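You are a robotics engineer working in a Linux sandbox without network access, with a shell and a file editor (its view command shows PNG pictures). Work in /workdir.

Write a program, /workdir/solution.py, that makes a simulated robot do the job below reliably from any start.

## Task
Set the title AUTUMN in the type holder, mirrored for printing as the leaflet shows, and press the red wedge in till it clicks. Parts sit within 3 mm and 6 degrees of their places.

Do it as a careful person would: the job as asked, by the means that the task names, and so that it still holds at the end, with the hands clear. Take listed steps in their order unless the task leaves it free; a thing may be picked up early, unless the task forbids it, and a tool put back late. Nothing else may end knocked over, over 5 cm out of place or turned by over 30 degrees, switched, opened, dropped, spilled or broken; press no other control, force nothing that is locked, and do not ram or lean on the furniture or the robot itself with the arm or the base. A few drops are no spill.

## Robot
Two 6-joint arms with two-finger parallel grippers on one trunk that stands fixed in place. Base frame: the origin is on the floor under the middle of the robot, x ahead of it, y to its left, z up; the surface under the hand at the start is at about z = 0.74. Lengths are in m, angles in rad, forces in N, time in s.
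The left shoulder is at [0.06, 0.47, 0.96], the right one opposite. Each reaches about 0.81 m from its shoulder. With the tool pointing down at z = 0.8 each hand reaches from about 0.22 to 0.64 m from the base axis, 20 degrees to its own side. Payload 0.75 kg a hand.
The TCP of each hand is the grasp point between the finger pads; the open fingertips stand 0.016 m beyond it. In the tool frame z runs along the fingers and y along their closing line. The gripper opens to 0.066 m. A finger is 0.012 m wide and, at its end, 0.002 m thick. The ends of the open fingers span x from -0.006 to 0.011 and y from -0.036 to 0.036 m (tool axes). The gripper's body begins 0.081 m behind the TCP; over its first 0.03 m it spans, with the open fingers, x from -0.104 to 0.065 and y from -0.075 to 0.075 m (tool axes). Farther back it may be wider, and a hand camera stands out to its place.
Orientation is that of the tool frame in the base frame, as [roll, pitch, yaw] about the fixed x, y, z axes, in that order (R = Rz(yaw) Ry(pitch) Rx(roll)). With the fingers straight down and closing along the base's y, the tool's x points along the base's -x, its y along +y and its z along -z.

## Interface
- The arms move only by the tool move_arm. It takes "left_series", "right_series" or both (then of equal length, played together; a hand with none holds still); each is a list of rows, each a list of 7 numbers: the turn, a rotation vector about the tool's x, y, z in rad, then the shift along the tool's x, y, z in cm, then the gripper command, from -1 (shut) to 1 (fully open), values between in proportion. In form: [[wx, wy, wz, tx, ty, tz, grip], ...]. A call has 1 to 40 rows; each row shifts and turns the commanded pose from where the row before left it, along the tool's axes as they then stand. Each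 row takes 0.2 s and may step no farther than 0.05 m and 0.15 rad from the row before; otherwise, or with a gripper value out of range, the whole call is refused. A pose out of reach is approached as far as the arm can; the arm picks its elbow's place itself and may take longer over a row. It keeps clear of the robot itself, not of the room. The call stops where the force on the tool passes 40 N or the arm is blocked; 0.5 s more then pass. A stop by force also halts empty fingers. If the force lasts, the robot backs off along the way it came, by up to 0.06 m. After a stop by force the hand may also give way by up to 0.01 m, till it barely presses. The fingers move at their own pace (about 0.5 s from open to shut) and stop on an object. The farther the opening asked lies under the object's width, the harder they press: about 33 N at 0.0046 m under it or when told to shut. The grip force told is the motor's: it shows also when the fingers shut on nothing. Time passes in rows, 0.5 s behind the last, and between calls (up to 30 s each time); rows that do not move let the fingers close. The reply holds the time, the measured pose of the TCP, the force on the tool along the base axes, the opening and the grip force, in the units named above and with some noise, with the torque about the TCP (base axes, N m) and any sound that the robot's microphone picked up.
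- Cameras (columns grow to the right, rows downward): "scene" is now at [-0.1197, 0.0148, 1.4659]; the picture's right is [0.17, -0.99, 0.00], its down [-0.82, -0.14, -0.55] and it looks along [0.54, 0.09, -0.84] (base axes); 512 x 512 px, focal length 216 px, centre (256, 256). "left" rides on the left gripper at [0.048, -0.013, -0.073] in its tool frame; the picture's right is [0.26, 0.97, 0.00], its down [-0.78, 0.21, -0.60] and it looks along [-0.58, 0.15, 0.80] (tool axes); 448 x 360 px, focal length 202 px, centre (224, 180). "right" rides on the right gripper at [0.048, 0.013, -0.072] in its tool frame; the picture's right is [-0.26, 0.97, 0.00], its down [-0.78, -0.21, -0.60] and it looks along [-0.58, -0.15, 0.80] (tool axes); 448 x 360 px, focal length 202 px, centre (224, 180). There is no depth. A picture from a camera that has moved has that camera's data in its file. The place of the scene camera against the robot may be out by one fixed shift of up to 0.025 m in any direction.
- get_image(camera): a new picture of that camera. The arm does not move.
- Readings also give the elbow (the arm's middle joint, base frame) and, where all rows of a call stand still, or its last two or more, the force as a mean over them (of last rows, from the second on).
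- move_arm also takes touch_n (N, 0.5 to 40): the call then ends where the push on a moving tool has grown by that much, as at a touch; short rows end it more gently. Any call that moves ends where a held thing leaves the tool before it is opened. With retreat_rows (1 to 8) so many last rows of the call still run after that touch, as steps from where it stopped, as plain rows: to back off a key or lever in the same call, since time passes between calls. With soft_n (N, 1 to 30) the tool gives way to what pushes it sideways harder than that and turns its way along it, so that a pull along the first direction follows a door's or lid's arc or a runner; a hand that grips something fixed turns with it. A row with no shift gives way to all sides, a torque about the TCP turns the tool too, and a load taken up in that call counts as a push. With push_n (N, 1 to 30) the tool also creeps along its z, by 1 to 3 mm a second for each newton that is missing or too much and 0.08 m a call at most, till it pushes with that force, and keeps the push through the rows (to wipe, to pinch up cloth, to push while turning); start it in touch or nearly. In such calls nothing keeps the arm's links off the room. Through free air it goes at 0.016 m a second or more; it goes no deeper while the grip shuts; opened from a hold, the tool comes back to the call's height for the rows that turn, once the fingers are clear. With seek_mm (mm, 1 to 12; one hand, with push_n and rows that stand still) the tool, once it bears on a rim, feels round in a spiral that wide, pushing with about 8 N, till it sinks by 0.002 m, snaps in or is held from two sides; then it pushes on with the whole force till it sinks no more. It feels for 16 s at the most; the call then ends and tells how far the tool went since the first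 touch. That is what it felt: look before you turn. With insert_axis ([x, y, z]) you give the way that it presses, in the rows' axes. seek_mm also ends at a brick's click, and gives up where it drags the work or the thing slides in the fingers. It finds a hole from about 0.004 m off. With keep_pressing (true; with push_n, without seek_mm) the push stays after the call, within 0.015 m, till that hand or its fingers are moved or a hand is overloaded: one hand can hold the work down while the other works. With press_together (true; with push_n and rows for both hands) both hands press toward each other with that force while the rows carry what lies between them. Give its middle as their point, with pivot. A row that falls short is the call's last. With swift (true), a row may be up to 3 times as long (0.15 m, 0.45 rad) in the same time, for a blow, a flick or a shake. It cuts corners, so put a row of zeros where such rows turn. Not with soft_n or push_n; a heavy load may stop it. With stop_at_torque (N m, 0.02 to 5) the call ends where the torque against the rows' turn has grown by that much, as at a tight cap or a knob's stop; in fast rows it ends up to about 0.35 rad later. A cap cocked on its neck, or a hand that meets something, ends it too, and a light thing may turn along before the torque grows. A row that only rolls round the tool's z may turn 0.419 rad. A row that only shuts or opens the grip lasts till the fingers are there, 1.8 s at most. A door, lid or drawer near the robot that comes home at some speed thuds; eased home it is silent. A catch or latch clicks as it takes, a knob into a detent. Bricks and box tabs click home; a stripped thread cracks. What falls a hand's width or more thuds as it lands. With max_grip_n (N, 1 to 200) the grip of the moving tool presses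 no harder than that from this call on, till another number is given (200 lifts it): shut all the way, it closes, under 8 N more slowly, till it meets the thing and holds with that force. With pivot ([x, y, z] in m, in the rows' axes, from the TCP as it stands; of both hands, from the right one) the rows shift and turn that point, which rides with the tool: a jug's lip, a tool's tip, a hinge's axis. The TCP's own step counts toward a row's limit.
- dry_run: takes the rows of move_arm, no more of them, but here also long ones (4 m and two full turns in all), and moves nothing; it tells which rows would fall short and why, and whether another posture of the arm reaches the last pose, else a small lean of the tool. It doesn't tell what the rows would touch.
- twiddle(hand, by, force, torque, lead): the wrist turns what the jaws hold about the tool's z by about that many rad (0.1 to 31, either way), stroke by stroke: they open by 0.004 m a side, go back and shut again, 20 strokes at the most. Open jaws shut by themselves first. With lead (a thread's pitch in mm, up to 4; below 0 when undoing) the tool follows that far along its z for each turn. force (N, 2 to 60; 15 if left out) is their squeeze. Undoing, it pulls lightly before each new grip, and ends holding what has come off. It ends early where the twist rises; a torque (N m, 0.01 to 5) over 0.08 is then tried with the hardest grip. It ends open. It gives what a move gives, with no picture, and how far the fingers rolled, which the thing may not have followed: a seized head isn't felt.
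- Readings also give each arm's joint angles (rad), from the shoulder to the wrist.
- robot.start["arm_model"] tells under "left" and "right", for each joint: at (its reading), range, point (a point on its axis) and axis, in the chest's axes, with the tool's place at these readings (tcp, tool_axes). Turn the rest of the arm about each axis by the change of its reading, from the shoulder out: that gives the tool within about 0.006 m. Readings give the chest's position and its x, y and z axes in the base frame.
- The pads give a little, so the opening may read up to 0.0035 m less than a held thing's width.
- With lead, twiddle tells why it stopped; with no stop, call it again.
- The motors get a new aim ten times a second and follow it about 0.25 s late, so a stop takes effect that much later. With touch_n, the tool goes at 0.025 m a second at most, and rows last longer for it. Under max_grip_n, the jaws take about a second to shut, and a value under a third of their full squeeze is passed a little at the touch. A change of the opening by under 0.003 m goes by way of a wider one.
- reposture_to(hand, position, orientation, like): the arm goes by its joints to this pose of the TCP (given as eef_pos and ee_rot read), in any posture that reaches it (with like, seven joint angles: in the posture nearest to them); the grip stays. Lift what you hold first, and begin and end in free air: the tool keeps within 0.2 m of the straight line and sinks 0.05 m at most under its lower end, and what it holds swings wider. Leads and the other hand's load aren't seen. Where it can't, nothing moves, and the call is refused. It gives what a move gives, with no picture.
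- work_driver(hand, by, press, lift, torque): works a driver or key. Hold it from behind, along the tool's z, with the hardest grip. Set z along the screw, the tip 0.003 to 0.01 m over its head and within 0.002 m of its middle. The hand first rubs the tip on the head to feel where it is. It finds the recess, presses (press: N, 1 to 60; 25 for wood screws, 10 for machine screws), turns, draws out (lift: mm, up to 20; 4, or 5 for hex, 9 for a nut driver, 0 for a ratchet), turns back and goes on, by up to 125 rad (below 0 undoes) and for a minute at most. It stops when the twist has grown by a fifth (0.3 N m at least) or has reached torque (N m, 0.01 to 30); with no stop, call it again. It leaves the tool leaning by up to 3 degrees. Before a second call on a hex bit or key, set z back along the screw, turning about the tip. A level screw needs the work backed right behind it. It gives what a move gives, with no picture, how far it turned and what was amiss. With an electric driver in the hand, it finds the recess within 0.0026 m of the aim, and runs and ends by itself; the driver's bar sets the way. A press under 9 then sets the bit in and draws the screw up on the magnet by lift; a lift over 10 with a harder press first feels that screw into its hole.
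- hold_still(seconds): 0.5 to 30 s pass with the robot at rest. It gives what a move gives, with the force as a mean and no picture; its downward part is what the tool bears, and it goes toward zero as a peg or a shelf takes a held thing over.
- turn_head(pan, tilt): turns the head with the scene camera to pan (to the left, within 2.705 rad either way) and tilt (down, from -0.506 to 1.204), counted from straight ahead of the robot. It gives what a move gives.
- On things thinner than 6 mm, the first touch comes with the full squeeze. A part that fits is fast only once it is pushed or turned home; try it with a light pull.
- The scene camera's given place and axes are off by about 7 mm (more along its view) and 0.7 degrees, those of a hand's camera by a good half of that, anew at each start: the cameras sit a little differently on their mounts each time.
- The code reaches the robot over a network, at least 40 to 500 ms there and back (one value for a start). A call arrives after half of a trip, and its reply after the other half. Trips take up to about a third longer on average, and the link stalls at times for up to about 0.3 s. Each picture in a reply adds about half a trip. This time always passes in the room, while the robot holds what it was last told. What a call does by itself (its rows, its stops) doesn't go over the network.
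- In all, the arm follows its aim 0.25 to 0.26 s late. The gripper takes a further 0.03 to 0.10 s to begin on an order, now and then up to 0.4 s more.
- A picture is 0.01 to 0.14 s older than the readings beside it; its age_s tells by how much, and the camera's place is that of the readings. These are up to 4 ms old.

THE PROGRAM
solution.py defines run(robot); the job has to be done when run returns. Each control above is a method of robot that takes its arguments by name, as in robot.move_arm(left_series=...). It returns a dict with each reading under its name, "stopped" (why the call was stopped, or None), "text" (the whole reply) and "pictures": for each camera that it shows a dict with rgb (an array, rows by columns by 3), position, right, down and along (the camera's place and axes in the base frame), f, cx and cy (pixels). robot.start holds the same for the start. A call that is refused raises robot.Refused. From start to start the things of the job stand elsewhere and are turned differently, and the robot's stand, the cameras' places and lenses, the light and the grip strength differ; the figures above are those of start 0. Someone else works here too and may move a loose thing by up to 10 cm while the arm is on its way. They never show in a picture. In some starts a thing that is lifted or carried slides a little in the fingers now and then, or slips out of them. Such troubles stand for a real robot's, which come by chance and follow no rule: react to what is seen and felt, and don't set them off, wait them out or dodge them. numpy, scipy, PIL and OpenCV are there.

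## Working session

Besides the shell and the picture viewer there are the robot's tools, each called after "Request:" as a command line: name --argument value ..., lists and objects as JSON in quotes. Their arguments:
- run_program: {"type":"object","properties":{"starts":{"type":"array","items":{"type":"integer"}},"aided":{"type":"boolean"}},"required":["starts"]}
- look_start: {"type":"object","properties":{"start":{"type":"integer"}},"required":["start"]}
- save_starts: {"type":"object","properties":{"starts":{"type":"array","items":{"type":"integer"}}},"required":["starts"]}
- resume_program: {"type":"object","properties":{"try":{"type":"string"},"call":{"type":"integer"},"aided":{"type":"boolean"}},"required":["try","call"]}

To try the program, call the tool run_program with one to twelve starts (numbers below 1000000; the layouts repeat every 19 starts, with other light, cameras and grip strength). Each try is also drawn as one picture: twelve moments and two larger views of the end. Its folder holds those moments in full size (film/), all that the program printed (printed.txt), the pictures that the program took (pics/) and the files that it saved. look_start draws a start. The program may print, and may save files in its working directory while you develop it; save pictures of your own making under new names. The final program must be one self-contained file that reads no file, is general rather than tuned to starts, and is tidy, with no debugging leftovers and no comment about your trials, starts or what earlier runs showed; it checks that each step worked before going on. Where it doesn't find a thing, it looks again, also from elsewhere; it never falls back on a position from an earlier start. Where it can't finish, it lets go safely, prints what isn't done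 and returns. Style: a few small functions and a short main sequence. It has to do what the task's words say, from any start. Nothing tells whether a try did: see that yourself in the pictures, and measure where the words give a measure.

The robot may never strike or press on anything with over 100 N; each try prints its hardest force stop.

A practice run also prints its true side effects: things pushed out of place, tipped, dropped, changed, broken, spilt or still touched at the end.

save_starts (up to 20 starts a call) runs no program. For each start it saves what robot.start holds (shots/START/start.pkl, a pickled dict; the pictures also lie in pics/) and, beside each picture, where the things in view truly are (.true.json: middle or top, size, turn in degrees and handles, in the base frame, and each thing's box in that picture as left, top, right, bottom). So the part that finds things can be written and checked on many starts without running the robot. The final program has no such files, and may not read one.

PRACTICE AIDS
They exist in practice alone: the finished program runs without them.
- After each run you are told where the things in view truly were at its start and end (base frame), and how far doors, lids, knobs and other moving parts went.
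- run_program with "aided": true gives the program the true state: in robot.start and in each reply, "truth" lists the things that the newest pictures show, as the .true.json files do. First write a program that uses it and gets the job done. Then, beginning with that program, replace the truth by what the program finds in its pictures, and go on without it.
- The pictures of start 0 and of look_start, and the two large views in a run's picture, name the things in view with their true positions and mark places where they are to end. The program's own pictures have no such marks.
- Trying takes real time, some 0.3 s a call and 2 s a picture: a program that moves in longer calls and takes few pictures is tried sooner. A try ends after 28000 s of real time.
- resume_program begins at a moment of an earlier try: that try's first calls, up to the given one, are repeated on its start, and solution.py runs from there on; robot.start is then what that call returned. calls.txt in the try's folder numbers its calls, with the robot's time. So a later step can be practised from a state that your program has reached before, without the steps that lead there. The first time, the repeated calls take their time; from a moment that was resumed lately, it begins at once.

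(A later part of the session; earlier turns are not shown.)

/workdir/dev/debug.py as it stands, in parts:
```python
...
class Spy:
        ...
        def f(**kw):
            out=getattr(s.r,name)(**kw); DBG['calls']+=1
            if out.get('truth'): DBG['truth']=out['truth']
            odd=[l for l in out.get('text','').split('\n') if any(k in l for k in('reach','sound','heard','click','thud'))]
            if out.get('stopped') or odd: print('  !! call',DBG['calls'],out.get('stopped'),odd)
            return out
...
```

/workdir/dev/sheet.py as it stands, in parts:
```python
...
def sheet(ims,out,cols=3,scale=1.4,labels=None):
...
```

```bash
cd /workdir; cat src/p8*.py src/p9*.py; cat dev/debug.py
```

```text
# ---------------------------------------------------------------- getting about and looking

def up(height):
    return pose((0, 0, height))


def pointing(position, turn, lean):
    """The tool pointing down, turned about the vertical and leaning toward its camera's side."""
    return pose(position) @ yaw(turn) @ pitch(np.pi + lean)


def travel(world, arm, target, opening=None):
    """Takes a hand to a pose by the lowest way that is clear, with the other hand parked."""
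    if world.active not in (None, arm):
        park(world, world.active)
    world.active = arm
    heights, points = world.heights(), hand_points(max(arm.opening, opening or 0))
    for thing in world.held(arm):
        points = np.vstack([points, apply(thing.local(), thing.shape.corners)])
    ways = []
    for rise in (0, 0.015, 0.03, 0.05, 0.08, 0.12, 0.17):
        back = pose((-0.3 * max(rise - 0.03, 0), 0, rise))
        way = [arm.angles(back @ arm.pose()), arm.angles(back @ target)]
        room = min(clearance(heights, arm.pose(q), points) for q in np.linspace(*way, int(norm(way[1] - way[0]) / 0.03) + 2))
        if rise == 0 or min(arm.reserve(back @ arm.pose()), arm.reserve(back @ target)) > -0.02:
            ways.append((min(room, 0.012) - rise / 100, way[:2 * bool(rise)] + [arm.angles(target)]))
        if room > 0.012:
            break
    if opening:
        arm.grip = min(opening / 0.033 - 1, 1.0)
    arm.follow(max(ways, key=lambda entry: entry[0])[1])


def park(world, arm):
    travel(world, arm, pointing((0.27, -0.36 * SIGN[arm.side], TABLE + 0.22), 0, 0))
    world.active = None


def look_at(world, point, distance=0.16, vary=0):
    """Takes a picture of a point from the handiest place; vary > 0 gives other places."""
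    heights, choices = world.heights(), []
    for arm, turn, lean in itertools.product(world.arms, np.arange(0, 360, 30) * DEG, np.array([0, 15, 30]) * DEG):
        T = pointing((0, 0, 0), turn, lean)
        T[:3, 3] = np.r_[point[:2], TABLE] - apply(T @ arm.mount(), np.array([0, -0.4, 0.92]) * distance)
        if arm.reserve(T) > 0.05 and clearance(heights, T, hand_points(0.066)) > 0.025 and apply(T, (0, 0, -HAND))[0] < point[0]:
            choices.append((norm(arm.angles(T) - arm.q) + 2 * (arm is not world.active), arm, T))
    if choices:
        _, arm, T = sorted(choices, key=lambda choice: choice[0])[4 * vary % len(choices)]
        travel(world, arm, T, 0.066)
        world.look(arm)


def overview(world, vary=0):
    """Takes pictures of the table from well above it, strip by strip with each hand. Gives (view, arm, angles) for each."""
    shots = []
    for arm in world.arms[::1 if world.active is not world.arms[1] else -1]:
        s = SIGN[arm.side]
        for x, turn, lean, opening in ((0.3, -10, 0, 0.066), (0.38, 10, 3, 0.05), (0.42, -5, 15, 0.066)):
            place = (x - 0.015 * vary, -s * (0.13 - 0.03 * vary), TABLE + 0.19 + 0.03 * (vary % 2))
            travel(world, arm, pointing(place, s * (turn + 15 * vary) * DEG, lean * DEG), opening)
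            shots.append((world.glance(arm), arm, arm.q))
    return shots


def survey(world, vary=0):
    """Finds the holder, the leaflet behind it, the parts, and whatever else stands on the table."""
    shots = overview(world, vary)
    if not world.holder:
        raise Setback("the holder isn't to be seen")
    if not world.table.leaflet.any():
        world.table.find_leaflet([(view, arm.camera(q)) for view, arm, q in shots], world.holder.pose()[:3, 3])
    now = [arm.q for arm in world.arms]
    for view, arm, q in shots:
        arm.stand(q)
        world.study(view, arm)
    for arm, q in zip(world.arms, now):
        arm.stand(q)


def loose(world, kind):
    return [part for part in world.parts if part.kind == kind and not part.parent]


def search(world, kind):
    """Looks closely at whatever is unread or was read from afar, then at the whole table, till such a part is found."""
    for vary in range(3):
        patches = [MAP_CORNER + middle * MM for middle, area in blobs(world.table.clutter()) if area < 2500]
        for place in patches + [part.pose()[:2, 3] for part in sorted(world.parts, key=lambda part: part.clarity) if part.clarity < 1000]:
            if not loose(world, kind):
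                look_at(world, place, 0.17, vary)
        if not loose(world, kind):
            survey(world, vary + 1)
        if loose(world, kind):
            return
    raise Setback(f"no {kind} is to be seen")


# ---------------------------------------------------------------- grips and plans

ROW = [*TITLE, "wedge"]
SLOTS = (STOP - np.cumsum([WIDTH[kind] for kind in ROW]) + [WIDTH[kind] / 2 for kind in ROW]) * MM
HOVER, TIP_HEIGHT = 0.032, 0.0115
LEANS = (0, 10, -10, 20, -20, 25, 30, -30, 35, 40)

# tool: the tool's pose in the part's frame. width: what the fingers close on.
Grip = namedtuple("Grip", "arm tool opening width")


def grips(world, kind, turns=(0, 180), plays=(16,)):
    """The ways to hold a part by its upper half."""
    for arm, turn, lean, play in itertools.product(world.arms, turns, LEANS, plays):
        tool, width = pointing((0, 0, 0), turn * DEG, lean * DEG), WIDTH[kind] if turn % 180 else DEPTH
        tool[:3, 3] = -apply(tool, (0.002, 0, 0.011))
        tool[2, 3] += TIP_HEIGHT - apply(tool, [(-0.003, 0, 0.016), (0.007, 0, 0.016)])[:, 2].min()
        yield Grip(arm, tool, (width + play) * MM, width * MM)


def ease(heights, grip, T, tips=True):
    """Up to 1 where a grip has reach and room to spare with the part at this pose; below 0 where it has none."""
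    tool = T @ grip.tool
    reach = min(grip.arm.reserve(tool), grip.arm.reserve(up(HOVER) @ tool)) / 0.15
    return reach if reach < 0 else min(reach, clearance(heights, tool, hand_points(grip.opening, tips)) / 0.01, 1)


def merit(world, grip, *eases):
    """Ranks grips by their tightest spot; upright and wide-open ones, and the hand at work, are a little better."""
    return min(eases) * (1 - 0.5 * (1 + grip.tool[2, 2]) + 10 * (grip.opening - grip.width) + 0.05 * (grip.arm is world.active))


def slot_pose(world, x, z=FLOOR * MM):
    return world.holder.pose() @ pose((x, 0, z))


def setting_grips(world, index):
    """The grips with which a part can go into its slot, each with its ease there."""
    heights = world.heights()
    eases = [(ease(heights, grip, slot_pose(world, SLOTS[index]), False), grip) for grip in grips(world, ROW[index], plays=(16, 9))]
    return [(value, grip) for value, grip in eases if value > 0]


def free_spots(world, heights):
    """Places to put a part down, those first that both hands reach."""
    spots = grid(np.arange(0.26, 0.52, 0.015), np.arange(-0.25, 0.25, 0.015), [TABLE])
    room = at(cv2.distanceTransform((heights == 0).astype(np.uint8), cv2.DIST_L2, 3), spots)
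    cost = norm(spots[:, :2] - (0.35, 0), axis=1) - 3 * MM * np.minimum(room, 48)
    return [spots[n] for n in np.argsort(cost) if at(world.table.roomy, spots[n]) and room[n] > 28]


def plan_relay(world, part, setting):
    """A grip that gets a part to a free spot, and the pose there from which a setting grip can take it."""
    heights, plans = world.heights(but=part), []
    taking = [(ease(heights, grip, part.pose()), grip) for grip in grips(world, part.kind, (0, 90, 180, 270), (16, 9))]
    taking, setting = (sorted(ways, key=lambda way: -merit(world, way[1], way[0]))[:5] for ways in (taking, setting))
    for spot, turn in itertools.product(free_spots(world, heights)[:24:3], np.arange(0, 360, 30) * DEG):
        T = pose(spot) @ yaw(turn)
        after = max([merit(world, grip, value, ease(heights, grip, T)) for value, grip in setting] + [0.01])
        plans += [(merit(world, grip, value, ease(heights, grip, T)) * after - abs(gap(part.pose(), T)[5]) / 1000, grip, T) for value, grip in taking]
    return max(plans, key=lambda plan: plan[0], default=(0, None, None))


def plan(world, index):
    """Chooses the part for a slot and a grip; gives a pose too if the part must be put down on the way."""
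    setting, plans = setting_grips(world, index), []
    if not setting:
        raise Setback(f"no hand reaches the place of the {ROW[index]}")
    for part in loose(world, ROW[index]):
        heights = world.heights(but=part)
        plans += [(merit(world, grip, value, ease(heights, grip, part.pose())), part, grip, None) for value, grip in setting]
    if max(plan[0] for plan in plans) < 0.5 * max(merit(world, grip, value) for value, grip in setting):
        for part in loose(world, ROW[index]):
            value, grip, spot = plan_relay(world, part, setting)
            plans.append((value / 2, part, grip, spot))
    value, part, grip, spot = max(plans, key=lambda plan: plan[0])
    if value <= 0:
        raise Setback(f"no hand can take the {ROW[index]}")
    return part, grip, spot


# ---------------------------------------------------------------- handling

IN_HAND = spread((1.5, 0.3, 1.5), (1, 5, 1))
FINE, ROUGH = spread((1, 0.25, 0.7), (0.8, 1, 0.4)), spread(1.2, 1.2)


def pick(world, part, grip):
    """Looks at a part from just over it and again between the fingers, then takes it."""
    arm, kind = grip.arm, part.kind
    travel(world, arm, up(HOVER) @ part.pose() @ grip.tool, grip.opening)
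    for height in (HOVER, 0):
        expected = part.pose()
        world.look(arm)
        if not part.seen and part in world.parts:
            world.parts.remove(part)
        if not part.seen or part.kind != kind or np.any(np.abs(gap(expected, part.pose())) > spread(10, 15)):
            raise Setback(f"the {kind} isn't where it was")
        if height:
            arm.settle(up(0.02) @ part.pose(), inv(grip.tool), spread(2.5, 3))
        arm.settle(part.pose(), inv(grip.tool), ROUGH)
    arm.set_opening(0)
    if abs(arm.opening + 0.0015 - grip.width) > 0.004:
        raise Setback(f"the fingers didn't close on the {kind}")
    hold(arm, part)


def hold(arm, part):
    """Takes a part as squared up between the pads."""
    T = inv(arm.pose()) @ part.pose()
    axis = T[:3, np.abs(T[1, :3]).argmax()]
    middle = apply(T, (0, 0, 0.015))
    T = pose(middle * (1, 0, 1), np.cross(axis * np.sign(axis[1]), (0, 1, 0))) @ pose(-middle) @ T
    part.put(T, IN_HAND, arm)


def carry(world, arm, part, T):
    """Carries the held part to a pose and measures how it sits in the fingers."""
    travel(world, arm, T @ inv(part.local()))
    world.belief.blur(part.own, IN_HAND * (1, 0.2, 1, 0.2, 1, 0.2))
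    world.look(arm)


def release(world, arm, part, opening):
    """Opens the fingers and lifts them off the part."""
    T = part.pose()
    arm.set_opening(opening)
    part.put(T, spread(1, 1))
    arm.follow([arm.angles(up(HOVER) @ arm.pose())], pace=0.015)


def put_down(world, part, grip, spot):
    arm = grip.arm
    carry(world, arm, part, up(HOVER + 0.004) @ spot)
    if ease(world.heights(), grip, spot) < 0:
        raise Setback("the spot is no longer free")
    arm.settle(up(0.006) @ spot, part.local(), spread(3, 1.5))
    arm.settle(spot, part.local(), spread((3, 3, 0.7), (1.5, 1.5, 3)), 3)
    release(world, arm, part, grip.opening)
    part.put(pose(np.r_[part.pose()[:2, 3], TABLE]) @ yaw(np.arctan2(*part.pose()[1::-1, 0])), LYING / 3)


def enter(world, arm, part, x):
    """Lowers the held part between the rails."""
    carry(world, arm, part, slot_pose(world, x, 0.044))
    for attempt in range(4):
        if not (part.seen and world.holder.seen):
            raise Setback("the part and the holder don't both show where they should")
        arm.settle(slot_pose(world, x, 0.0255), part.local(), FINE * 2)
        world.look(arm)
        for z in (0.0235, 0.0185):
            arm.settle(slot_pose(world, x, z), part.local(), FINE)
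        world.belief.blur(world.holder.own, spread((0.5, 0.5, 0), (0, 0, 0.3)))
        world.belief.blur(part.own, spread((0.3, 0, 0.5), (0, 1, 0)))
        world.look(arm)
        if gap(world.holder.pose(), part.pose())[2] < 0.0205:
            return
    raise Setback(f"the {part.kind} doesn't go between the rails")


def set_block(world, part, grip, index):
    arm = grip.arm
    enter(world, arm, part, SLOTS[index] - 0.004)
    for x, z in ((-0.003, 0.0145), (0.0007, 0.0145), (0.0007, 0.0127)):
        arm.settle(slot_pose(world, SLOTS[index] + x, z), part.local(), spread(0.7, 1), 3)
    release(world, arm, part, 0.04)
    part.put(pose((SLOTS[index], 0, FLOOR * MM)), spread((2, 0.7, 0.5), 1.5), world.holder)
    world.belief.blur(world.holder.own, spread((1.5, 1.5, 0), (0, 0, 0.7)))
    world.look(arm)


def set_wedge(world, part, grip, index):
    arm = grip.arm
    enter(world, arm, part, SLOTS[index] - 0.0015)
    for z in (0.016, 0.014, 0.012, 0.010):
        arm.settle(slot_pose(world, SLOTS[index] - 0.0015, z), part.local(), spread(0.7, 1), 2)
        print(arm.reply["text"])
        world.belief.blur(part.own, spread((0.3, 0, 1), (0, 1, 0)))
        world.look(arm)
    release(world, arm, part, 0.04)
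    part.put(pose((SLOTS[index], 0, FLOOR * MM)), spread((2, 0.7, 2), 1.5), world.holder)
    world.look(arm)


def fill(world, index):
    """Gets one part of the row into the holder."""
    for _ in range(4):
        if not loose(world, ROW[index]):
            search(world, ROW[index])
        part, grip, spot = plan(world, index)
        pick(world, part, grip)
        if spot is None:
            return (set_wedge if part.kind == "wedge" else set_block)(world, part, grip, index)
        put_down(world, part, grip, spot)
    raise Setback(f"the {ROW[index]} can't be brought to the holder")


def run(robot):
    world = World(robot)
    survey(world)
    for index in range(len(ROW)):
        for _ in range(3):
            try:
                fill(world, index)
                break
            except Setback:
                if any(world.held(arm) for arm in world.arms):
                    raise
    park(world, world.active)


# ======================================================== development only
import pickle, time, os, traceback
np.set_printoptions(suppress=True, linewidth=200, precision=3)
import builtins
TRACE=open('trace.txt','w')
def print(*a,**k):
    builtins.print(*a,file=TRACE,flush=True)
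    t=' '.join(map(str,a))
    if not t.startswith((' ','>','left joints','right joints')): builtins.print(t[-400:])
def draw(w,arm,view,rgb,s=2):
    o=cv2.resize(np.ascontiguousarray((255*(rgb/255.)**0.7).astype(np.uint8)),None,fx=s,fy=s,interpolation=cv2.INTER_CUBIC)
    c,_=cv2.findContours(cv2.resize(view.free,None,fx=s,fy=s,interpolation=0),cv2.RETR_LIST,cv2.CHAIN_APPROX_SIMPLE); cv2.drawContours(o,c,-1,(0,0,255),1)
    for t in w.things():
        T=inv(arm.camera())@t.pose()
        e,ol=visible_edges(view,t.shape,T,w.blockers(arm,t),t.parent is not arm)
        for p in view.project(apply(T,e[:,:2].mean(1))): cv2.circle(o,tuple(int(x) for x in ((p+.5)*s-.5)*16),16,(0,255,0) if t.seen else (255,0,255),-1,cv2.LINE_AA,4)
        if len(e):
            p=view.project(T[:3,3])*s; f=DBG['fits'].get(id(t))
            cv2.putText(o,t.kind+(' %.2f'%f.matched if f else ''),(int(np.clip(p[0],0,800))+20,int(np.clip(p[1],40,700))-20),0,0.6,(255,255,0),2)
    return o
DBG=dict(n=0,calls=0,fits={},truth=None,log=[])
def mmdeg(g): return '['+' '.join('%.1f'%x for x in g/spread(1,1))+']'
def snapshot(w):
    return pickle.dumps(dict(x=w.belief.x,P=w.belief.P.astype(np.float64),active=w.active and w.active.side,
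        arms=[{k:v for k,v in vars(a).items() if k not in('belief','robot','reply')} for a in w.arms],
        things=[dict({k:v for k,v in vars(t).items() if k not in('belief','parent')},parent=t.parent and (t.parent.side if isinstance(t.parent,Arm) else 'holder')) for t in w.things()]))
_vinit=View.__init__
def vinit(v,pic): _vinit(v,pic); v.pic=pic; v.fits={}; v.before=snapshot(DBG['world']); v.call=DBG['calls']; v.truth=DBG['truth']; DBG['view']=v
View.__init__=vinit
_winit=World.__init__
def winit(w,r): _winit(w,r); DBG['world']=w
World.__init__=winit
_bf=best_fit
def best_fit(*a,**k): DBG['last']=_bf(*a,**k); return DBG['last']
_fo=World.follow
def fo(w,view,arm,t):
    DBG['last']=None; DBG['view']=view; r=_fo(w,view,arm,t)
    if DBG['last'] is not None: view.fits[id(t)]=DBG['last']
    return r
World.follow=fo
_ab=World.absorb
def ab(w,arm,t,fit): DBG['view'].fits[id(t)]=fit; return _ab(w,arm,t,fit)
World.absorb=ab
_glance=World.glance
def glance(w,arm):
    b=arm.pose(); t0=time.time(); v=_glance(w,arm); v.tool=b; return v
World.glance=glance
_study=World.study
def study(w,view,arm):
    n=DBG['n']; DBG['n']+=1; t0=time.time(); pic=view.pic; DBG['view']=view
    DBG['log'].append(dict(n=n,call=view.call,side=arm.side,before=view.before,truth=view.truth,png=cv2.imencode('.png',pic['rgb'])[1],f=pic['f'],cx=pic['cx'],cy=pic['cy']))
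    _study(w,view,arm); F=DBG['fits']=view.fits
    print('  look',n,'call',view.call,arm.side[0],'%.1fs'%(time.time()-t0),' '.join('%s%s%.2f/%d'%(t.kind,'+' if t.seen else '-',F[id(t)].matched,F[id(t)].count) for t in w.things() if id(t) in F and F[id(t)].count),'jump',mmdeg(gap(view.tool,arm.pose())),
        *['| held in holder '+mmdeg(gap(w.holder.pose(),t.pose()))+' in hand '+mmdeg(w.belief.x[t.own]) for t in w.held(arm) if w.holder and norm(t.pose()[:2,3]-w.holder.pose()[:2,3])<0.09])
    cv2.imwrite('v%03d.jpg'%n,draw(w,arm,view,pic['rgb'])[...,::-1],[cv2.IMWRITE_JPEG_QUALITY,88])
World.study=study
class Spy:
    def __init__(s,r): s.r=r; s.start=r.start; s.Refused=r.Refused
    def __getattr__(s,name):
        def f(**kw):
            out=getattr(s.r,name)(**kw); DBG['calls']+=1
            if out.get('truth'): DBG['truth']=out['truth']
            odd=[l for l in out.get('text','').split('\n') if any(k in l for k in('reach','sound','heard','click','thud'))]
            if out.get('stopped') or odd: print('  !! call',DBG['calls'],out.get('stopped'),odd)
            return out
        return f
_settle=Arm.settle
def settle(a,target,point=np.eye(4),*k,**kw):
    c=DBG['calls']; e0=gap(target,a.pose()@point); r=_settle(a,target,point,*k,**kw)
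    if VERBOSE: print('    settle',DBG['calls']-c,'' if r else 'FAIL','from',mmdeg(e0),'to',mmdeg(gap(target,a.pose()@point)),'F',a.reply[a.side+'_wrist_force'])
    return r
Arm.settle=settle
_follow=Arm.follow
def follow(a,path,*k,**kw):
    q0,h0,a0=a.q,a.heading.copy(),a.aim; _follow(a,path,*k,**kw)
    DBG['moves'].append((DBG['calls'],a.side,q0,path,a.q,a0,a.aim,h0,a.heading.copy()))
    if VERBOSE>1: print('      follow ask',((path[-1]-q0)*1e3).round(1),'miss',((a.q-path[-1])*1e3).round(1),'was',h0.astype(int),'slack',((a.aim-a.q)*1e3).round().astype(int))
Arm.follow=follow
DBG['moves']=[]
VERBOSE=2
def traced(name):
    f=globals().get(name)
    if f is None: return
    def g(*a,**k):
        print('>',name,'call',DBG['calls'],*[x.kind if isinstance(x,Thing) else ('%s lean %d open %d'%(x.arm.side,round(np.degrees(np.arcsin(x.tool[2,0]))),x.opening*1e3)) if type(x).__name__=='Grip' else x if isinstance(x,str) else x[:3,3] if getattr(x,'shape',None)==(4,4) else '' for x in a])
        try: return f(*a,**k)
        except Setback as e:
            print('  SETBACK in',name,':',e); raise
    globals()[name]=g
for _n in('survey','search','pick','put_down','set_block','set_wedge','recover','shift_holder','push_row','stand_up','look_at'): traced(_n)
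def report(w):
    for t in w.things():
        T=t.pose(); print('  ',t.kind,T[:3,3],'yaw %.1f'%np.degrees(np.arctan2(T[1,0],T[0,0])),'clar %d'%t.clarity,'in holder '+mmdeg(gap(np.eye(4),t.local())) if t.parent and t.parent is w.holder else '')
    for a in w.arms:
        e=w.belief.x[a.cols]; print(a.side,'joints',(e[:6]/DEG).round(1),'base',mmdeg(e[6:12]),'tool',mmdeg(e[12:18]),'mount',mmdeg(w.belief.x[a.mount_cols]),'lead',(a.lead[1]*1e3).round(),(a.lead[-1]*1e3).round())
_run=run
def run(robot):
    t0=time.time()
    try: _run(Spy(robot))
    except Exception: print('CRASH',traceback.format_exc())
    w=DBG.get('world')
    if w:
        report(w); m=np.dstack([np.clip(w.heights()*3000,0,255),w.table.roomy*60,np.clip(w.heights()*3000,0,255)]).astype(np.uint8)
        cv2.imwrite('map.png',np.ascontiguousarray(m[200:1200,150:750].transpose(1,0,2)[::-1,::-1]))
        pickle.dump(dict(log=DBG['log'],table=dict(leaflet=w.table.leaflet.astype(np.float16),roomy=w.table.roomy,bare=w.table.bare),moves=DBG['moves'],end=snapshot(w)),open('log.pkl','wb'))
    print('done: calls',DBG['calls'],'looks',DBG['n'],'real %.0fs'%(time.time()-t0))
```

View /workdir/start0/pics/000_scene.png

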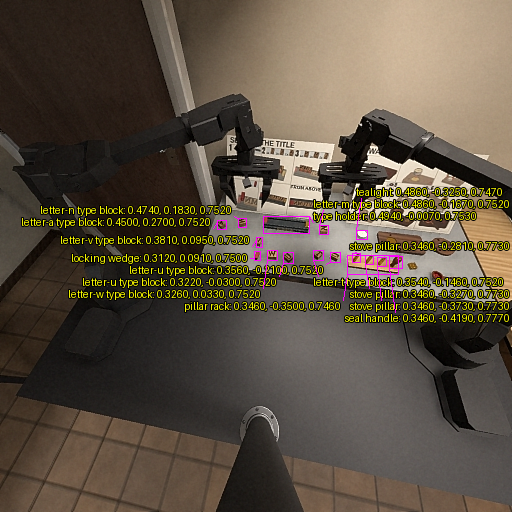

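```bash
cd /workdir; ls runs/010_start1 | head -80; cat dev/rep.py dev/vs.py dev/lib.py; ls shots | head -30; cat start0/pics/000_scene.true.json 2>/dev/null | head -50
```

```text
calls.txt
film
film.png
log.pkl
map.png
pics
printed.txt
solution.py
v000.jpg
v001.jpg
v002.jpg
v003.jpg
v004.jpg
v005.jpg
v006.jpg
v007.jpg
v008.jpg
v009.jpg
v010.jpg
v011.jpg
v012.jpg
v013.jpg
v014.jpg
v015.jpg
v016.jpg
# replay of new-format logs
exec(open('/workdir/dev/lib.py').read())
import json
def loadlog(run): return pickle.load(open(f'/workdir/runs/{run}/log.pkl','rb'))
START={'left_eef_pos':[0.27,0.1,1.07],'left_ee_rot':[3.129,0,3.138],'left_grip_width':0.066,'right_eef_pos':[0.27,-0.1,1.07],'right_ee_rot':[3.129,0,3.138],'right_grip_width':0.066}
def restore(b,L=None):
    s=pickle.loads(b); w=World(FakeRobot(START)); w.belief.x,w.belief.P=s['x'].copy(),s['P'].copy()
    for a,d in zip(w.arms,s['arms']): vars(a).update(d)
    ts=[]
    for d in s['things']:
        t=Thing.__new__(Thing); vars(t).update(d); t.belief=w.belief; ts.append(t)
        if t.kind=='holder': w.holder=t
        else: w.parts.append(t)
    for t in ts:
        t.parent={None:None,'holder':w.holder,'left':w.arms[0],'right':w.arms[1]}[t.parent]
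    if L is not None and 'table' in L: vars(w.table).update(leaflet=L['table']['leaflet'].astype(np.float32),roomy=L['table']['roomy'].copy(),bare=L['table']['bare'].copy())
    return w
def pic(e): return dict(rgb=cv2.imdecode(e['png'],1),f=e['f'],cx=e['cx'],cy=e['cy'])
def armof(w,e): return w.arms[e['side']=='right']
# vs.py run cols scale n...   overlay sheet ; prefix p for raw pictures
import sys,glob; sys.path.insert(0,'/workdir/dev')
from sheet import *
run=sys.argv[1]; ims=[]
P=sorted(glob.glob(f'/workdir/runs/{run}/pics/*.png'))
for n in sys.argv[4:]:
    f=P[int(n[1:])] if n[0]=='p' else f'/workdir/runs/{run}/v{int(n):03d}.jpg'
    im=cv2.imread(f)[...,::-1]
    ims.append(cv2.resize(im,(896,720),interpolation=cv2.INTER_CUBIC))
sheet(ims,'a.png',int(sys.argv[2]),float(sys.argv[3]),sys.argv[4:])
import sys,glob,pickle,time
sys.path.insert(0,'/workdir/dev')
from sheet import *
for f in sorted(glob.glob('/workdir/src/p*.py')): exec(compile(open(f).read(),f,'exec'))
np.set_printoptions(suppress=True,linewidth=200,precision=3)
class FakeRobot:
    def __init__(s,start): s.start=start
def draw(w,arm,view,rgb,s=2):
    o=cv2.resize(np.ascontiguousarray((255*(rgb/255.)**0.7).astype(np.uint8)),None,fx=s,fy=s,interpolation=cv2.INTER_CUBIC)
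    c,_=cv2.findContours(cv2.resize(view.free,None,fx=s,fy=s,interpolation=0),cv2.RETR_LIST,cv2.CHAIN_APPROX_SIMPLE); cv2.drawContours(o,c,-1,(0,0,255),1)
    for t in w.things():
        T=inv(arm.camera())@t.pose()
        e,ol=visible_edges(view,t.shape,T,w.blockers(arm,t),t.parent is not arm)
        for p in view.project(apply(T,e[:,:2].mean(1))): cv2.circle(o,tuple(int(x) for x in ((p+.5)*s-.5)*16),16,(0,255,0) if t.seen else (255,0,255),-1,cv2.LINE_AA,4)
        if len(e):
            p=view.project(T[:3,3])*s; f=getattr(t,'fit',None)
            cv2.putText(o,t.kind+(' %.2f'%f.matched if f else ''),(int(p[0])+20,int(p[1])-20),0,0.6,(255,255,0),2)
    return o
def report(w,truth):
    for t in w.things():
        T=t.pose(); nm='type holder' if t.kind=='holder' else 'locking wedge' if t.kind=='wedge' else f'letter-{t.kind.lower()} type block'
        c=[x for x in truth if x['name']==nm]
        if not c: print('  ',t.kind,T[:3,3],'not in truth'); continue
        c=min(c,key=lambda x:norm(T[:2,3]-x['centre'][:2])); a=(np.degrees(np.arctan2(T[1,0],T[0,0]))-c['yaw']+180)%360-180
        print('  ',t.kind,T[:3,3],'err mm',((T[:2,3]-c['centre'][:2])*1e3).round(1),'deg %.1f'%a,'clar %d'%t.clarity)
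0
1
10
101
107
11
12
120
126
13
14
15
16
17
18
2
20
25
3
31
39
4
44
5
50
58
6
63
69
7
```

```bash
cd /workdir; ls runs/010_start1/pics | wc -l; cat runs/010_start1/printed.txt | tail -60 | cut -c1-260; ls runs/010_start6/pics | wc -l; tail -50 runs/010_start6/printed.txt | cut -c1-260
```

```text
40
  File "solution.py", line 1192, in settle
    c=DBG['calls']; e0=gap(target,a.pose()@point); r=_settle(a,target,point,*k,**kw)
                                                     ~~~~~~~^^^^^^^^^^^^^^^^^^^^^^^^
  File "solution.py", line 554, in settle
    self.follow([self.q + min(choices, key=lambda choice: choice[0])[1]], pace=0.008)
    ~~~~~~~~~~~^^^^^^^^^^^^^^^^^^^^^^^^^^^^^^^^^^^^^^^^^^^^^^^^^^^^^^^^^^^^^^^^^^^^^^
  File "solution.py", line 1198, in follow
    q0,h0,a0=a.q,a.heading.copy(),a.aim; _follow(a,path,*k,**kw)
                                         ~~~~~~~^^^^^^^^^^^^^^^^
  File "solution.py", line 533, in follow
    self.send(aims, pace)
    ~~~~~~~~~^^^^^^^^^^^^
  File "solution.py", line 522, in send
    raise Setback(f"the {self.side} arm was stopped: {self.reply['stopped'] or 'out of reach'}")
<run_path>.Setback: the right arm was stopped: stopped in row 3 (right hand): the force on the tool passed its limit at 40 N (the readings are from after the stop); the commanded pose is now the measured one
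CRASH Traceback (most recent call last):
  File "solution.py", line 1222, in run
    try: _run(Spy(robot))
         ~~~~^^^^^^^^^^^^
  File "solution.py", line 1122, in run
    fill(world, index)
    ~~~~^^^^^^^^^^^^^^
  File "solution.py", line 1111, in fill
    return (set_wedge if part.kind == "wedge" else set_block)(world, part, grip, index)
           ~~~~~~~~~~~~~~~~~~~~~~~~~~~~~~~~~~~~~~~~~~~~~~~~~~^^^^^^^^^^^^^^^^^^^^^^^^^^
  File "solution.py", line 1209, in g
    try: return f(*a,**k)
                ~^^^^^^^^
  File "solution.py", line 1083, in set_block
    arm.settle(slot_pose(world, SLOTS[index] + x, z), part.local(), spread(0.7, 1), 3)
    ~~~~~~~~~~^^^^^^^^^^^^^^^^^^^^^^^^^^^^^^^^^^^^^^^^^^^^^^^^^^^^^^^^^^^^^^^^^^^^^^^^
  File "solution.py", line 1192, in settle
    c=DBG['calls']; e0=gap(target,a.pose()@point); r=_settle(a,target,point,*k,**kw)
                                                     ~~~~~~~^^^^^^^^^^^^^^^^^^^^^^^^
  File "solution.py", line 554, in settle
    self.follow([self.q + min(choices, key=lambda choice: choice[0])[1]], pace=0.008)
    ~~~~~~~~~~~^^^^^^^^^^^^^^^^^^^^^^^^^^^^^^^^^^^^^^^^^^^^^^^^^^^^^^^^^^^^^^^^^^^^^^
  File "solution.py", line 1198, in follow
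    q0,h0,a0=a.q,a.heading.copy(),a.aim; _follow(a,path,*k,**kw)
                                         ~~~~~~~^^^^^^^^^^^^^^^^
  File "solution.py", line 533, in follow
    self.send(aims, pace)
    ~~~~~~~~~^^^^^^^^^^^^
  File "solution.py", line 522, in send
    raise Setback(f"the {self.side} arm was stopped: {self.reply['stopped'] or 'out of reach'}")
<run_path>.Setback: the right arm was stopped: stopped in row 3 (right hand): the force on the tool passed its limit at 40 N (the readings are from after the stop); the commanded pose is now the measured one

   V [ 0.334 -0.005  0.74 ] yaw -95.0 clar 1400 
   A [0.413 0.034 0.753] yaw 89.3 clar 1400 in holder [71.1 0.5 13.3 0.8 -0.2 0.3]
   wedge [0.336 0.062 0.74 ] yaw 81.6 clar 1400 
   N [0.431 0.133 0.74 ] yaw -122.1 clar 712 
   W [ 0.279 -0.067  0.74 ] yaw -85.6 clar 1029 
   M [ 0.288 -0.205  0.74 ] yaw -160.9 clar 837 
   T [ 0.386 -0.196  0.74 ] yaw -103.1 clar 623 
   U [ 0.439 -0.224  0.74 ] yaw -140.9 clar 528 
   U [0.413 0.009 0.756] yaw 88.8 clar 1400 
   holder [ 0.412 -0.037  0.74 ] yaw 89.0 clar 0 
left joints [-1.1  0.  -0.2  2.8  0.4  1.5] base [2.5 1.4 2.3 -0.0 0.1 0.0] tool [2.3 1.0 -0.6 0.1 0.0 -0.0] mount [-1.3 1.6 -0.3 0.1 -0.3 -0.0] lead [ 5. 25. -1. -8. 11. 13.] [ -1.  -1. -16. -13.   5.   6.]
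right joints [-0.3 -0.1  0.1  0.4 -0.7 -1.7] base [-1.1 -0.0 2.1 0.0 0.0 -0.0] tool [0.1 -0.4 -1.0 -0.0 -0.1 -0.0] mount [0.0 -1.0 -4.4 -0.0 -0.1 0.2] lead [ 3. 13.  8.  2.  3.  4.] [ -3. -13.  -8.  -2.  -3.  -4.]
done: calls 82 looks 17 real 124s
92
right_grip_width: 0.0368
right_grasp_force: 0.1
right_joint angles: [0.476, -0.363, 0.0, 2.255, 0.03, 1.213, 0.422]
right_elbow: [0.015, -0.4929, 1.2619]
left joints allow a turn about the tool's z of: [2.094, -3.84]
chest position: [0.0, 0.0001, 0.96]
chest axes: [[1.0, 0.0, 0.0002], [0.0, 1.0, 0.0], [-0.0002, 0.0, 1.0]]
head pan, tilt: [0.269, 0.935]
  look 40 call 206 l 0.3s U+0.82/62 V-1.00/16 wedge+0.73/30 N+0.92/49 M+0.73/73 T+0.76/58 holder+0.79/159 jump [-0.1 -0.1 -0.3 -0.2 -0.1 -0.0] | held in holder [-73.9 1.1 14.1 0.1 -0.0 0.4] in hand [0.7 -0.1 1.5 -0.2 2.0 -0.0]
      follow ask [ 0.   8.4  0.   1.5 -2.4 -8.5] miss [ 0.2 -8.  -1.3  1.2  1.4  7. ] was [ 1  1 -1  1  0  0] slack [  2  23  -8  15   2 -20]
      follow ask [ 0.   8.8  0.  -1.6  0.  -6.4] miss [ 2.6 -5.1 -5.7 -1.9  3.7  1.2] was [ 1  1 -1  1  0  0] slack [ -1  28  -3  10  -2 -22]
    settle 2 FAIL from [0.6 1.1 4.1 0.1 -0.0 0.4] to [2.4 1.3 3.9 0.2 -0.0 -0.1] F [-4.3, 3.7, 19.8]
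time_s: 306.6
left_eef_pos: [0.4425, 0.1623, 0.7835]
left_ee_rot: [-3.122, 0.049, 1.665]
left_wrist_force: [-4.3, 3.7, 19.8]
left_torque: [0.29, 0.16, 0.08]
left_grip_width: 0.0282
left_grasp_force: 32.8
left_joint angles: [0.658, 0.7, 0.0, 1.468, 0.059, 0.958, -0.853]
left_elbow: [0.2491, 0.324, 1.151]
right_eef_pos: [0.2717, -0.3546, 0.9671]
right_ee_rot: [3.101, 0.021, -3.1]
right_wrist_force: [0.0, -0.1, 0.4]
right_torque: [0.01, 0.02, 0.01]
right_grip_width: 0.0368
right_grasp_force: 0.0
right_joint angles: [0.476, -0.363, 0.0, 2.255, 0.03, 1.213, 0.422]
right_elbow: [0.015, -0.4929, 1.2619]
left joints allow a turn about the tool's z of: [2.094, -3.84]
chest position: [-0.0002, 0.0001, 0.96]
chest axes: [[1.0, 0.0, 0.0004], [0.0, 1.0, 0.0], [-0.0004, 0.0, 1.0]]
head pan, tilt: [0.269, 0.935]
  look 41 call 209 l 0.5s U+0.82/56 V-0.88/17 wedge+0.77/30 N+0.90/49 M+0.71/78 T+0.79/56 holder+0.81/154 jump [0.0 -0.1 -0.0 0.0 0.0 0.0] | held in holder [-72.1 1.3 13.8 0.1 0.0 -0.1] in hand [0.7 -0.1 1.5 -0.2 2.0 -0.1]
      follow ask [ -0.  -59.2 -12.7  -1.6  71.9   2.9] miss [ 3.   1.3  8.5  0.  -1.5  4.3] was [ 1  1 -1 -1  0 -1] slack [ -3 -21 -13   7   5 -14]
  look 42 call 212 l 0.2s U+0.89/61 A-1.00/9 V+0.90/21 wedge+0.94/31 N+0.88/72 M+0.82/77 T+0.84/58 holder+0.87/231 jump [0.1 -0.0 0.2 0.0 -0.1 -0.0]
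      follow ask [-219.5 -972.1  779.7  -29.3  194.8 1319. ] miss [ 10.1 -25.7   3.9   5.4  -8.8  -6.8] was [ 1 -1 -1 -1  1  1] slack [-13   4 -10   1  14  -8]
   U [0.439 0.086 0.754] yaw -87.6 clar 1096 in holder [6.5 -0.0 14.0 -0.8 -0.4 -0.7]
   W [0.321 0.081 0.74 ] yaw -85.5 clar 961 
   A [0.335 0.197 0.74 ] yaw 145.9 clar 1046 
   V [0.375 0.144 0.74 ] yaw -94.3 clar 1400 
   U [0.493 0.291 0.74 ] yaw 113.2 clar 1037 
   wedge [0.435 0.164 0.755] yaw -87.2 clar 1400 in holder [-71.9 0.2 15.0 -0.3 0.4 -0.3]
   N [0.437 0.142 0.754] yaw -87.6 clar 1400 in holder [-50.0 0.2 13.7 -1.2 -1.5 -0.7]
   M [0.438 0.114 0.754] yaw -87.6 clar 1400 in holder [-22.0 -0.0 14.2 -1.3 0.1 -0.7]
   T [0.44  0.064 0.754] yaw -88.1 clar 1400 in holder [28.6 -0.3 14.0 -0.6 0.8 -1.2]
   holder [0.439 0.092 0.74 ] yaw -86.9 clar 0 
left joints [ 0.1 -0.   0.2 -1.6  0.  -1.5] base [-6.6 -5.3 0.9 0.0 0.0 0.0] tool [1.5 0.2 0.5 -0.1 0.0 0.0] mount [-3.7 3.9 12.5 -0.2 0.2 -0.2] lead [ -7.  30. -10.   6.  14.  -8.] [-13.   4. -25.   1.   8. -15.]
right joints [ 0.2 -0.2 -0.1 -1.   0.2  3.7] base [-2.4 -3.1 -1.2 0.0 -0.0 -0.0] tool [2.0 -0.0 0.0 -0.0 -0.1 0.1] mount [-1.4 2.7 -0.2 -0.2 0.1 0.2] lead [  8.  26.   1. -10.   8.  12.] [  2.  -0. -14. -15.   2.   5.]
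done: calls 213 looks 43 real 318s
```

```bash
cd /workdir; ls pics; cat dev/sheet.py; cat shots/0/pics/*scene*.true.json | head -80
```

```text
a.png
all_scene.png
b.png
l0.png
r0.png
s0.png
import pickle,sys,numpy as np,cv2
def load(d): return pickle.load(open(f'/workdir/runs/{d}/log.pkl','rb'))
def sheet(ims,out,cols=3,scale=1.4,labels=None):
    T=[]
    for i,im in enumerate(ims):
        t=cv2.resize(np.ascontiguousarray(im[:,:,::-1]),None,fx=scale,fy=scale,interpolation=cv2.INTER_CUBIC)
        if labels: cv2.putText(t,str(labels[i]),(4,16),0,0.55,(0,255,255),2)
        T.append(t)
    h=max(t.shape[0] for t in T);w=max(t.shape[1] for t in T)
    S=np.zeros((h*((len(T)+cols-1)//cols),w*cols,3),np.uint8)
    for i,t in enumerate(T): S[i//cols*h:i//cols*h+t.shape[0],i%cols*w:i%cols*w+t.shape[1]]=t
    cv2.imwrite('/workdir/pics/'+out,S)
if __name__=='__main__':
    L=[(t[4:],list(r['pictures'].values())[0]['rgb']) for t,r in load(sys.argv[1]) if t.startswith('img:')]
    if len(sys.argv)>4: L=[x for x in L if x[0] in sys.argv[4:]]
    sheet([x[1][::-1,::-1] for x in L],'a.png',int(sys.argv[2]),float(sys.argv[3]),[x[0] for x in L])
def shots(d):
    out=[];last=None
    for t,r in load(d):
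        if 'left_eef_pos' in r: last=r
        if t.startswith('img:'):
            (side,pic),=r['pictures'].items(); out.append(dict(tag=t[4:],side=side,pic=pic,read=last,truth=r.get('truth')))
    return out
{"time_s": 0.0, "things": [{"name": "type holder", "centre": [0.494, -0.007, 0.753], "size": [0.194, 0.06, 0.027], "yaw": -90.0, "tilt": 0, "foot_top_z": [0.74, 0.767], "box": [263, 216, 309, 233]}, {"name": "letter-a type block", "centre": [0.45, 0.27, 0.752], "size": [0.025, 0.03, 0.023], "yaw": 141.0, "tilt": 0, "foot_top_z": [0.74, 0.763], "box": [217, 220, 226, 229]}, {"name": "letter-u type block", "centre": [0.356, -0.21, 0.752], "size": [0.023, 0.03, 0.023], "yaw": -26.0, "tilt": 0, "foot_top_z": [0.74, 0.763], "box": [330, 252, 340, 262]}, {"name": "letter-t type block", "centre": [0.354, -0.146, 0.752], "size": [0.021, 0.03, 0.023], "yaw": -127.0, "tilt": 0, "foot_top_z": [0.74, 0.763], "box": [313, 250, 323, 260]}, {"name": "letter-u type block", "centre": [0.322, -0.03, 0.752], "size": [0.023, 0.03, 0.023], "yaw": -39.0, "tilt": 0, "foot_top_z": [0.74, 0.763], "box": [283, 252, 293, 263]}, {"name": "letter-m type block", "centre": [0.486, -0.167, 0.752], "size": [0.031, 0.03, 0.023], "yaw": -175.0, "tilt": 0, "foot_top_z": [0.74, 0.763], "box": [319, 225, 328, 234]}, {"name": "letter-n type block", "centre": [0.474, 0.183, 0.752], "size": [0.027, 0.03, 0.023], "yaw": 28.0, "tilt": 0, "foot_top_z": [0.74, 0.763], "box": [238, 218, 246, 227]}, {"name": "locking wedge", "centre": [0.312, 0.091, 0.75], "size": [0.014, 0.029, 0.02], "yaw": 79.0, "tilt": 0, "foot_top_z": [0.74, 0.759], "box": [254, 251, 260, 260]}, {"name": "stove pillar", "centre": [0.346, -0.281, 0.773], "size": [0.012, 0.012, 0.056], "yaw": -90.0, "tilt": 0, "foot_top_z": [0.745, 0.801],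 "box": [352, 253, 360, 262]}, {"name": "stove pillar", "centre": [0.346, -0.327, 0.773], "size": [0.012, 0.012, 0.056], "yaw": -90.0, "tilt": 0, "foot_top_z": [0.745, 0.801], "box": [365, 255, 373, 264]}, {"name": "letter-w type block", "centre": [0.326, 0.033, 0.752], "size": [0.035, 0.03, 0.023], "yaw": -86.0, "tilt": 0, "foot_top_z": [0.74, 0.763], "box": [267, 250, 277, 260]}, {"name": "letter-v type block", "centre": [0.381, 0.095, 0.752], "size": [0.019, 0.03, 0.023], "yaw": -95.0, "tilt": 0, "foot_top_z": [0.74, 0.763], "box": [256, 237, 262, 247]}, {"name": "stove pillar", "centre": [0.346, -0.373, 0.773], "size": [0.012, 0.012, 0.056], "yaw": -90.0, "tilt": 0, "foot_top_z": [0.745, 0.801], "box": [377, 257, 386, 266]}, {"name": "pillar rack", "centre": [0.346, -0.35, 0.746], "size": [0.18, 0.05, 0.012], "yaw": -90.0, "tilt": 0, "foot_top_z": [0.74, 0.752], "box": [347, 255, 398, 274]}, {"name": "seal handle", "centre": [0.346, -0.419, 0.777], "size": [0.024, 0.024, 0.066], "yaw": -90.0, "tilt": 0, "foot_top_z": [0.744, 0.81], "box": [389, 256, 402, 268]}, {"name": "tealight", "centre": [0.486, -0.325, 0.747], "size": [0.038, 0.038, 0.015], "yaw": -90.0, "tilt": 0, "foot_top_z": [0.74, 0.755], "box": [356, 230, 367, 239]}]}
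```

```bash
cd /workdir; for r in runs/00[2-8]*; do echo $r $(ls $r/pics/*.png 2>/dev/null | wc -l); done; ls runs/003_start0/pics | head -40; python dev/vs.py 010_start6 2 1.0 38 40 41 42
```

```text
runs/002_start13 3
runs/003_start0 4
runs/004_start12 19
runs/006_start126 43
runs/007_start50 6
runs/008_start18 36
runs/008_start31 36
runs/008_start58 36
runs/008_start63 36
000_left.json
000_left.png
000_right.json
000_right.png
000_scene.json
000_scene.png
004_left.json
004_left.png
```

View /workdir/pics/a.png

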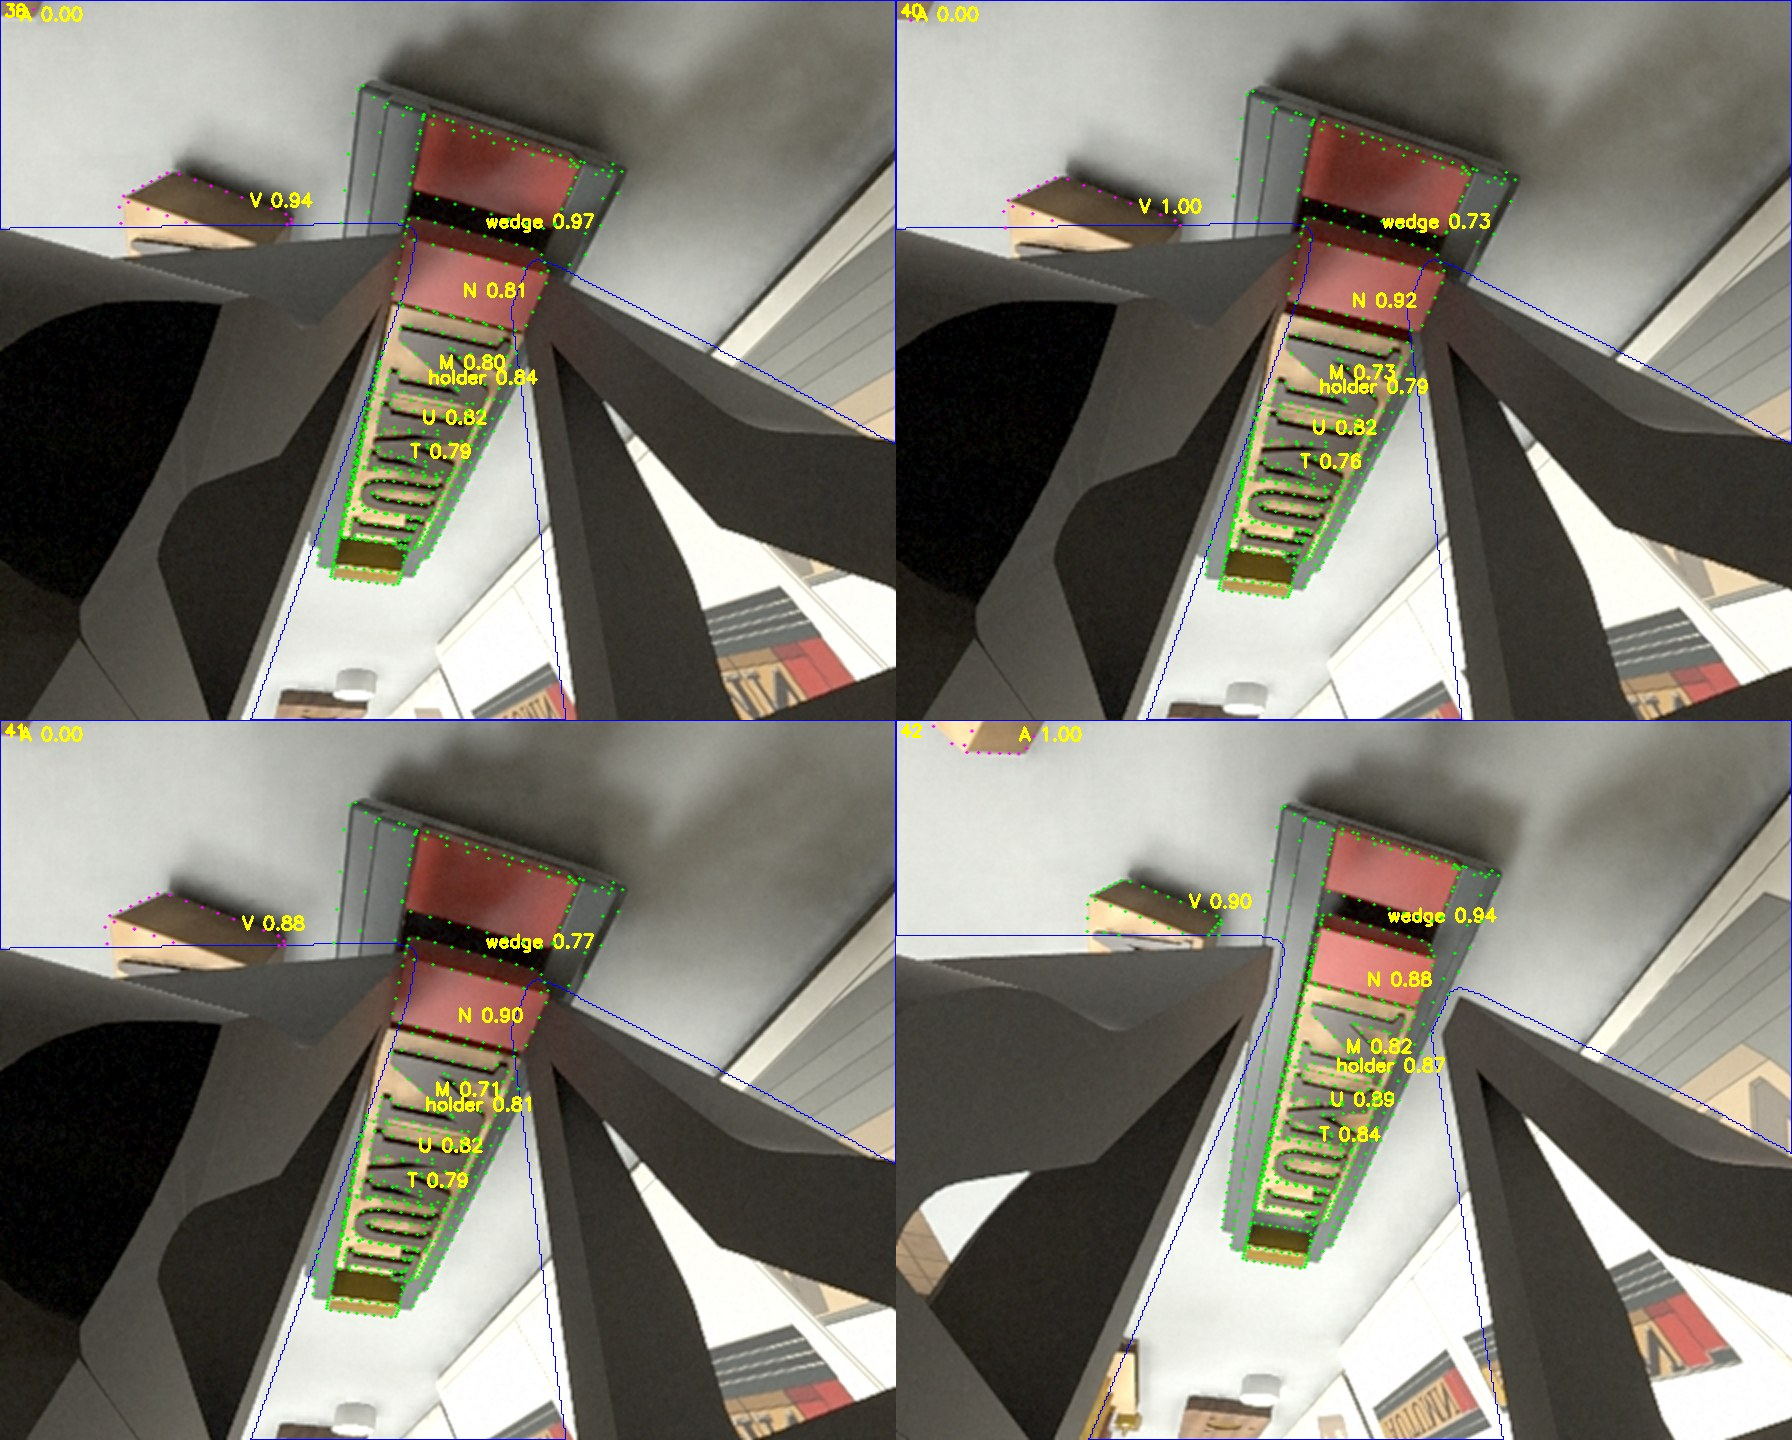

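```bash
cd /workdir; python - <<'E'
import sys,glob; sys.path.insert(0,'dev')
from sheet import *
P=sorted(glob.glob('runs/007_start50/pics/*.png'))+sorted(glob.glob('runs/004_start12/pics/*.png'))
ims=[cv2.resize(cv2.imread(f)[::-1,::-1,::-1],(448,360)) for f in P]
sheet(ims,'a.png',5,0.8,[f[5:8]+f[-14:] for f in P])
E
```

```text
(no output)
```

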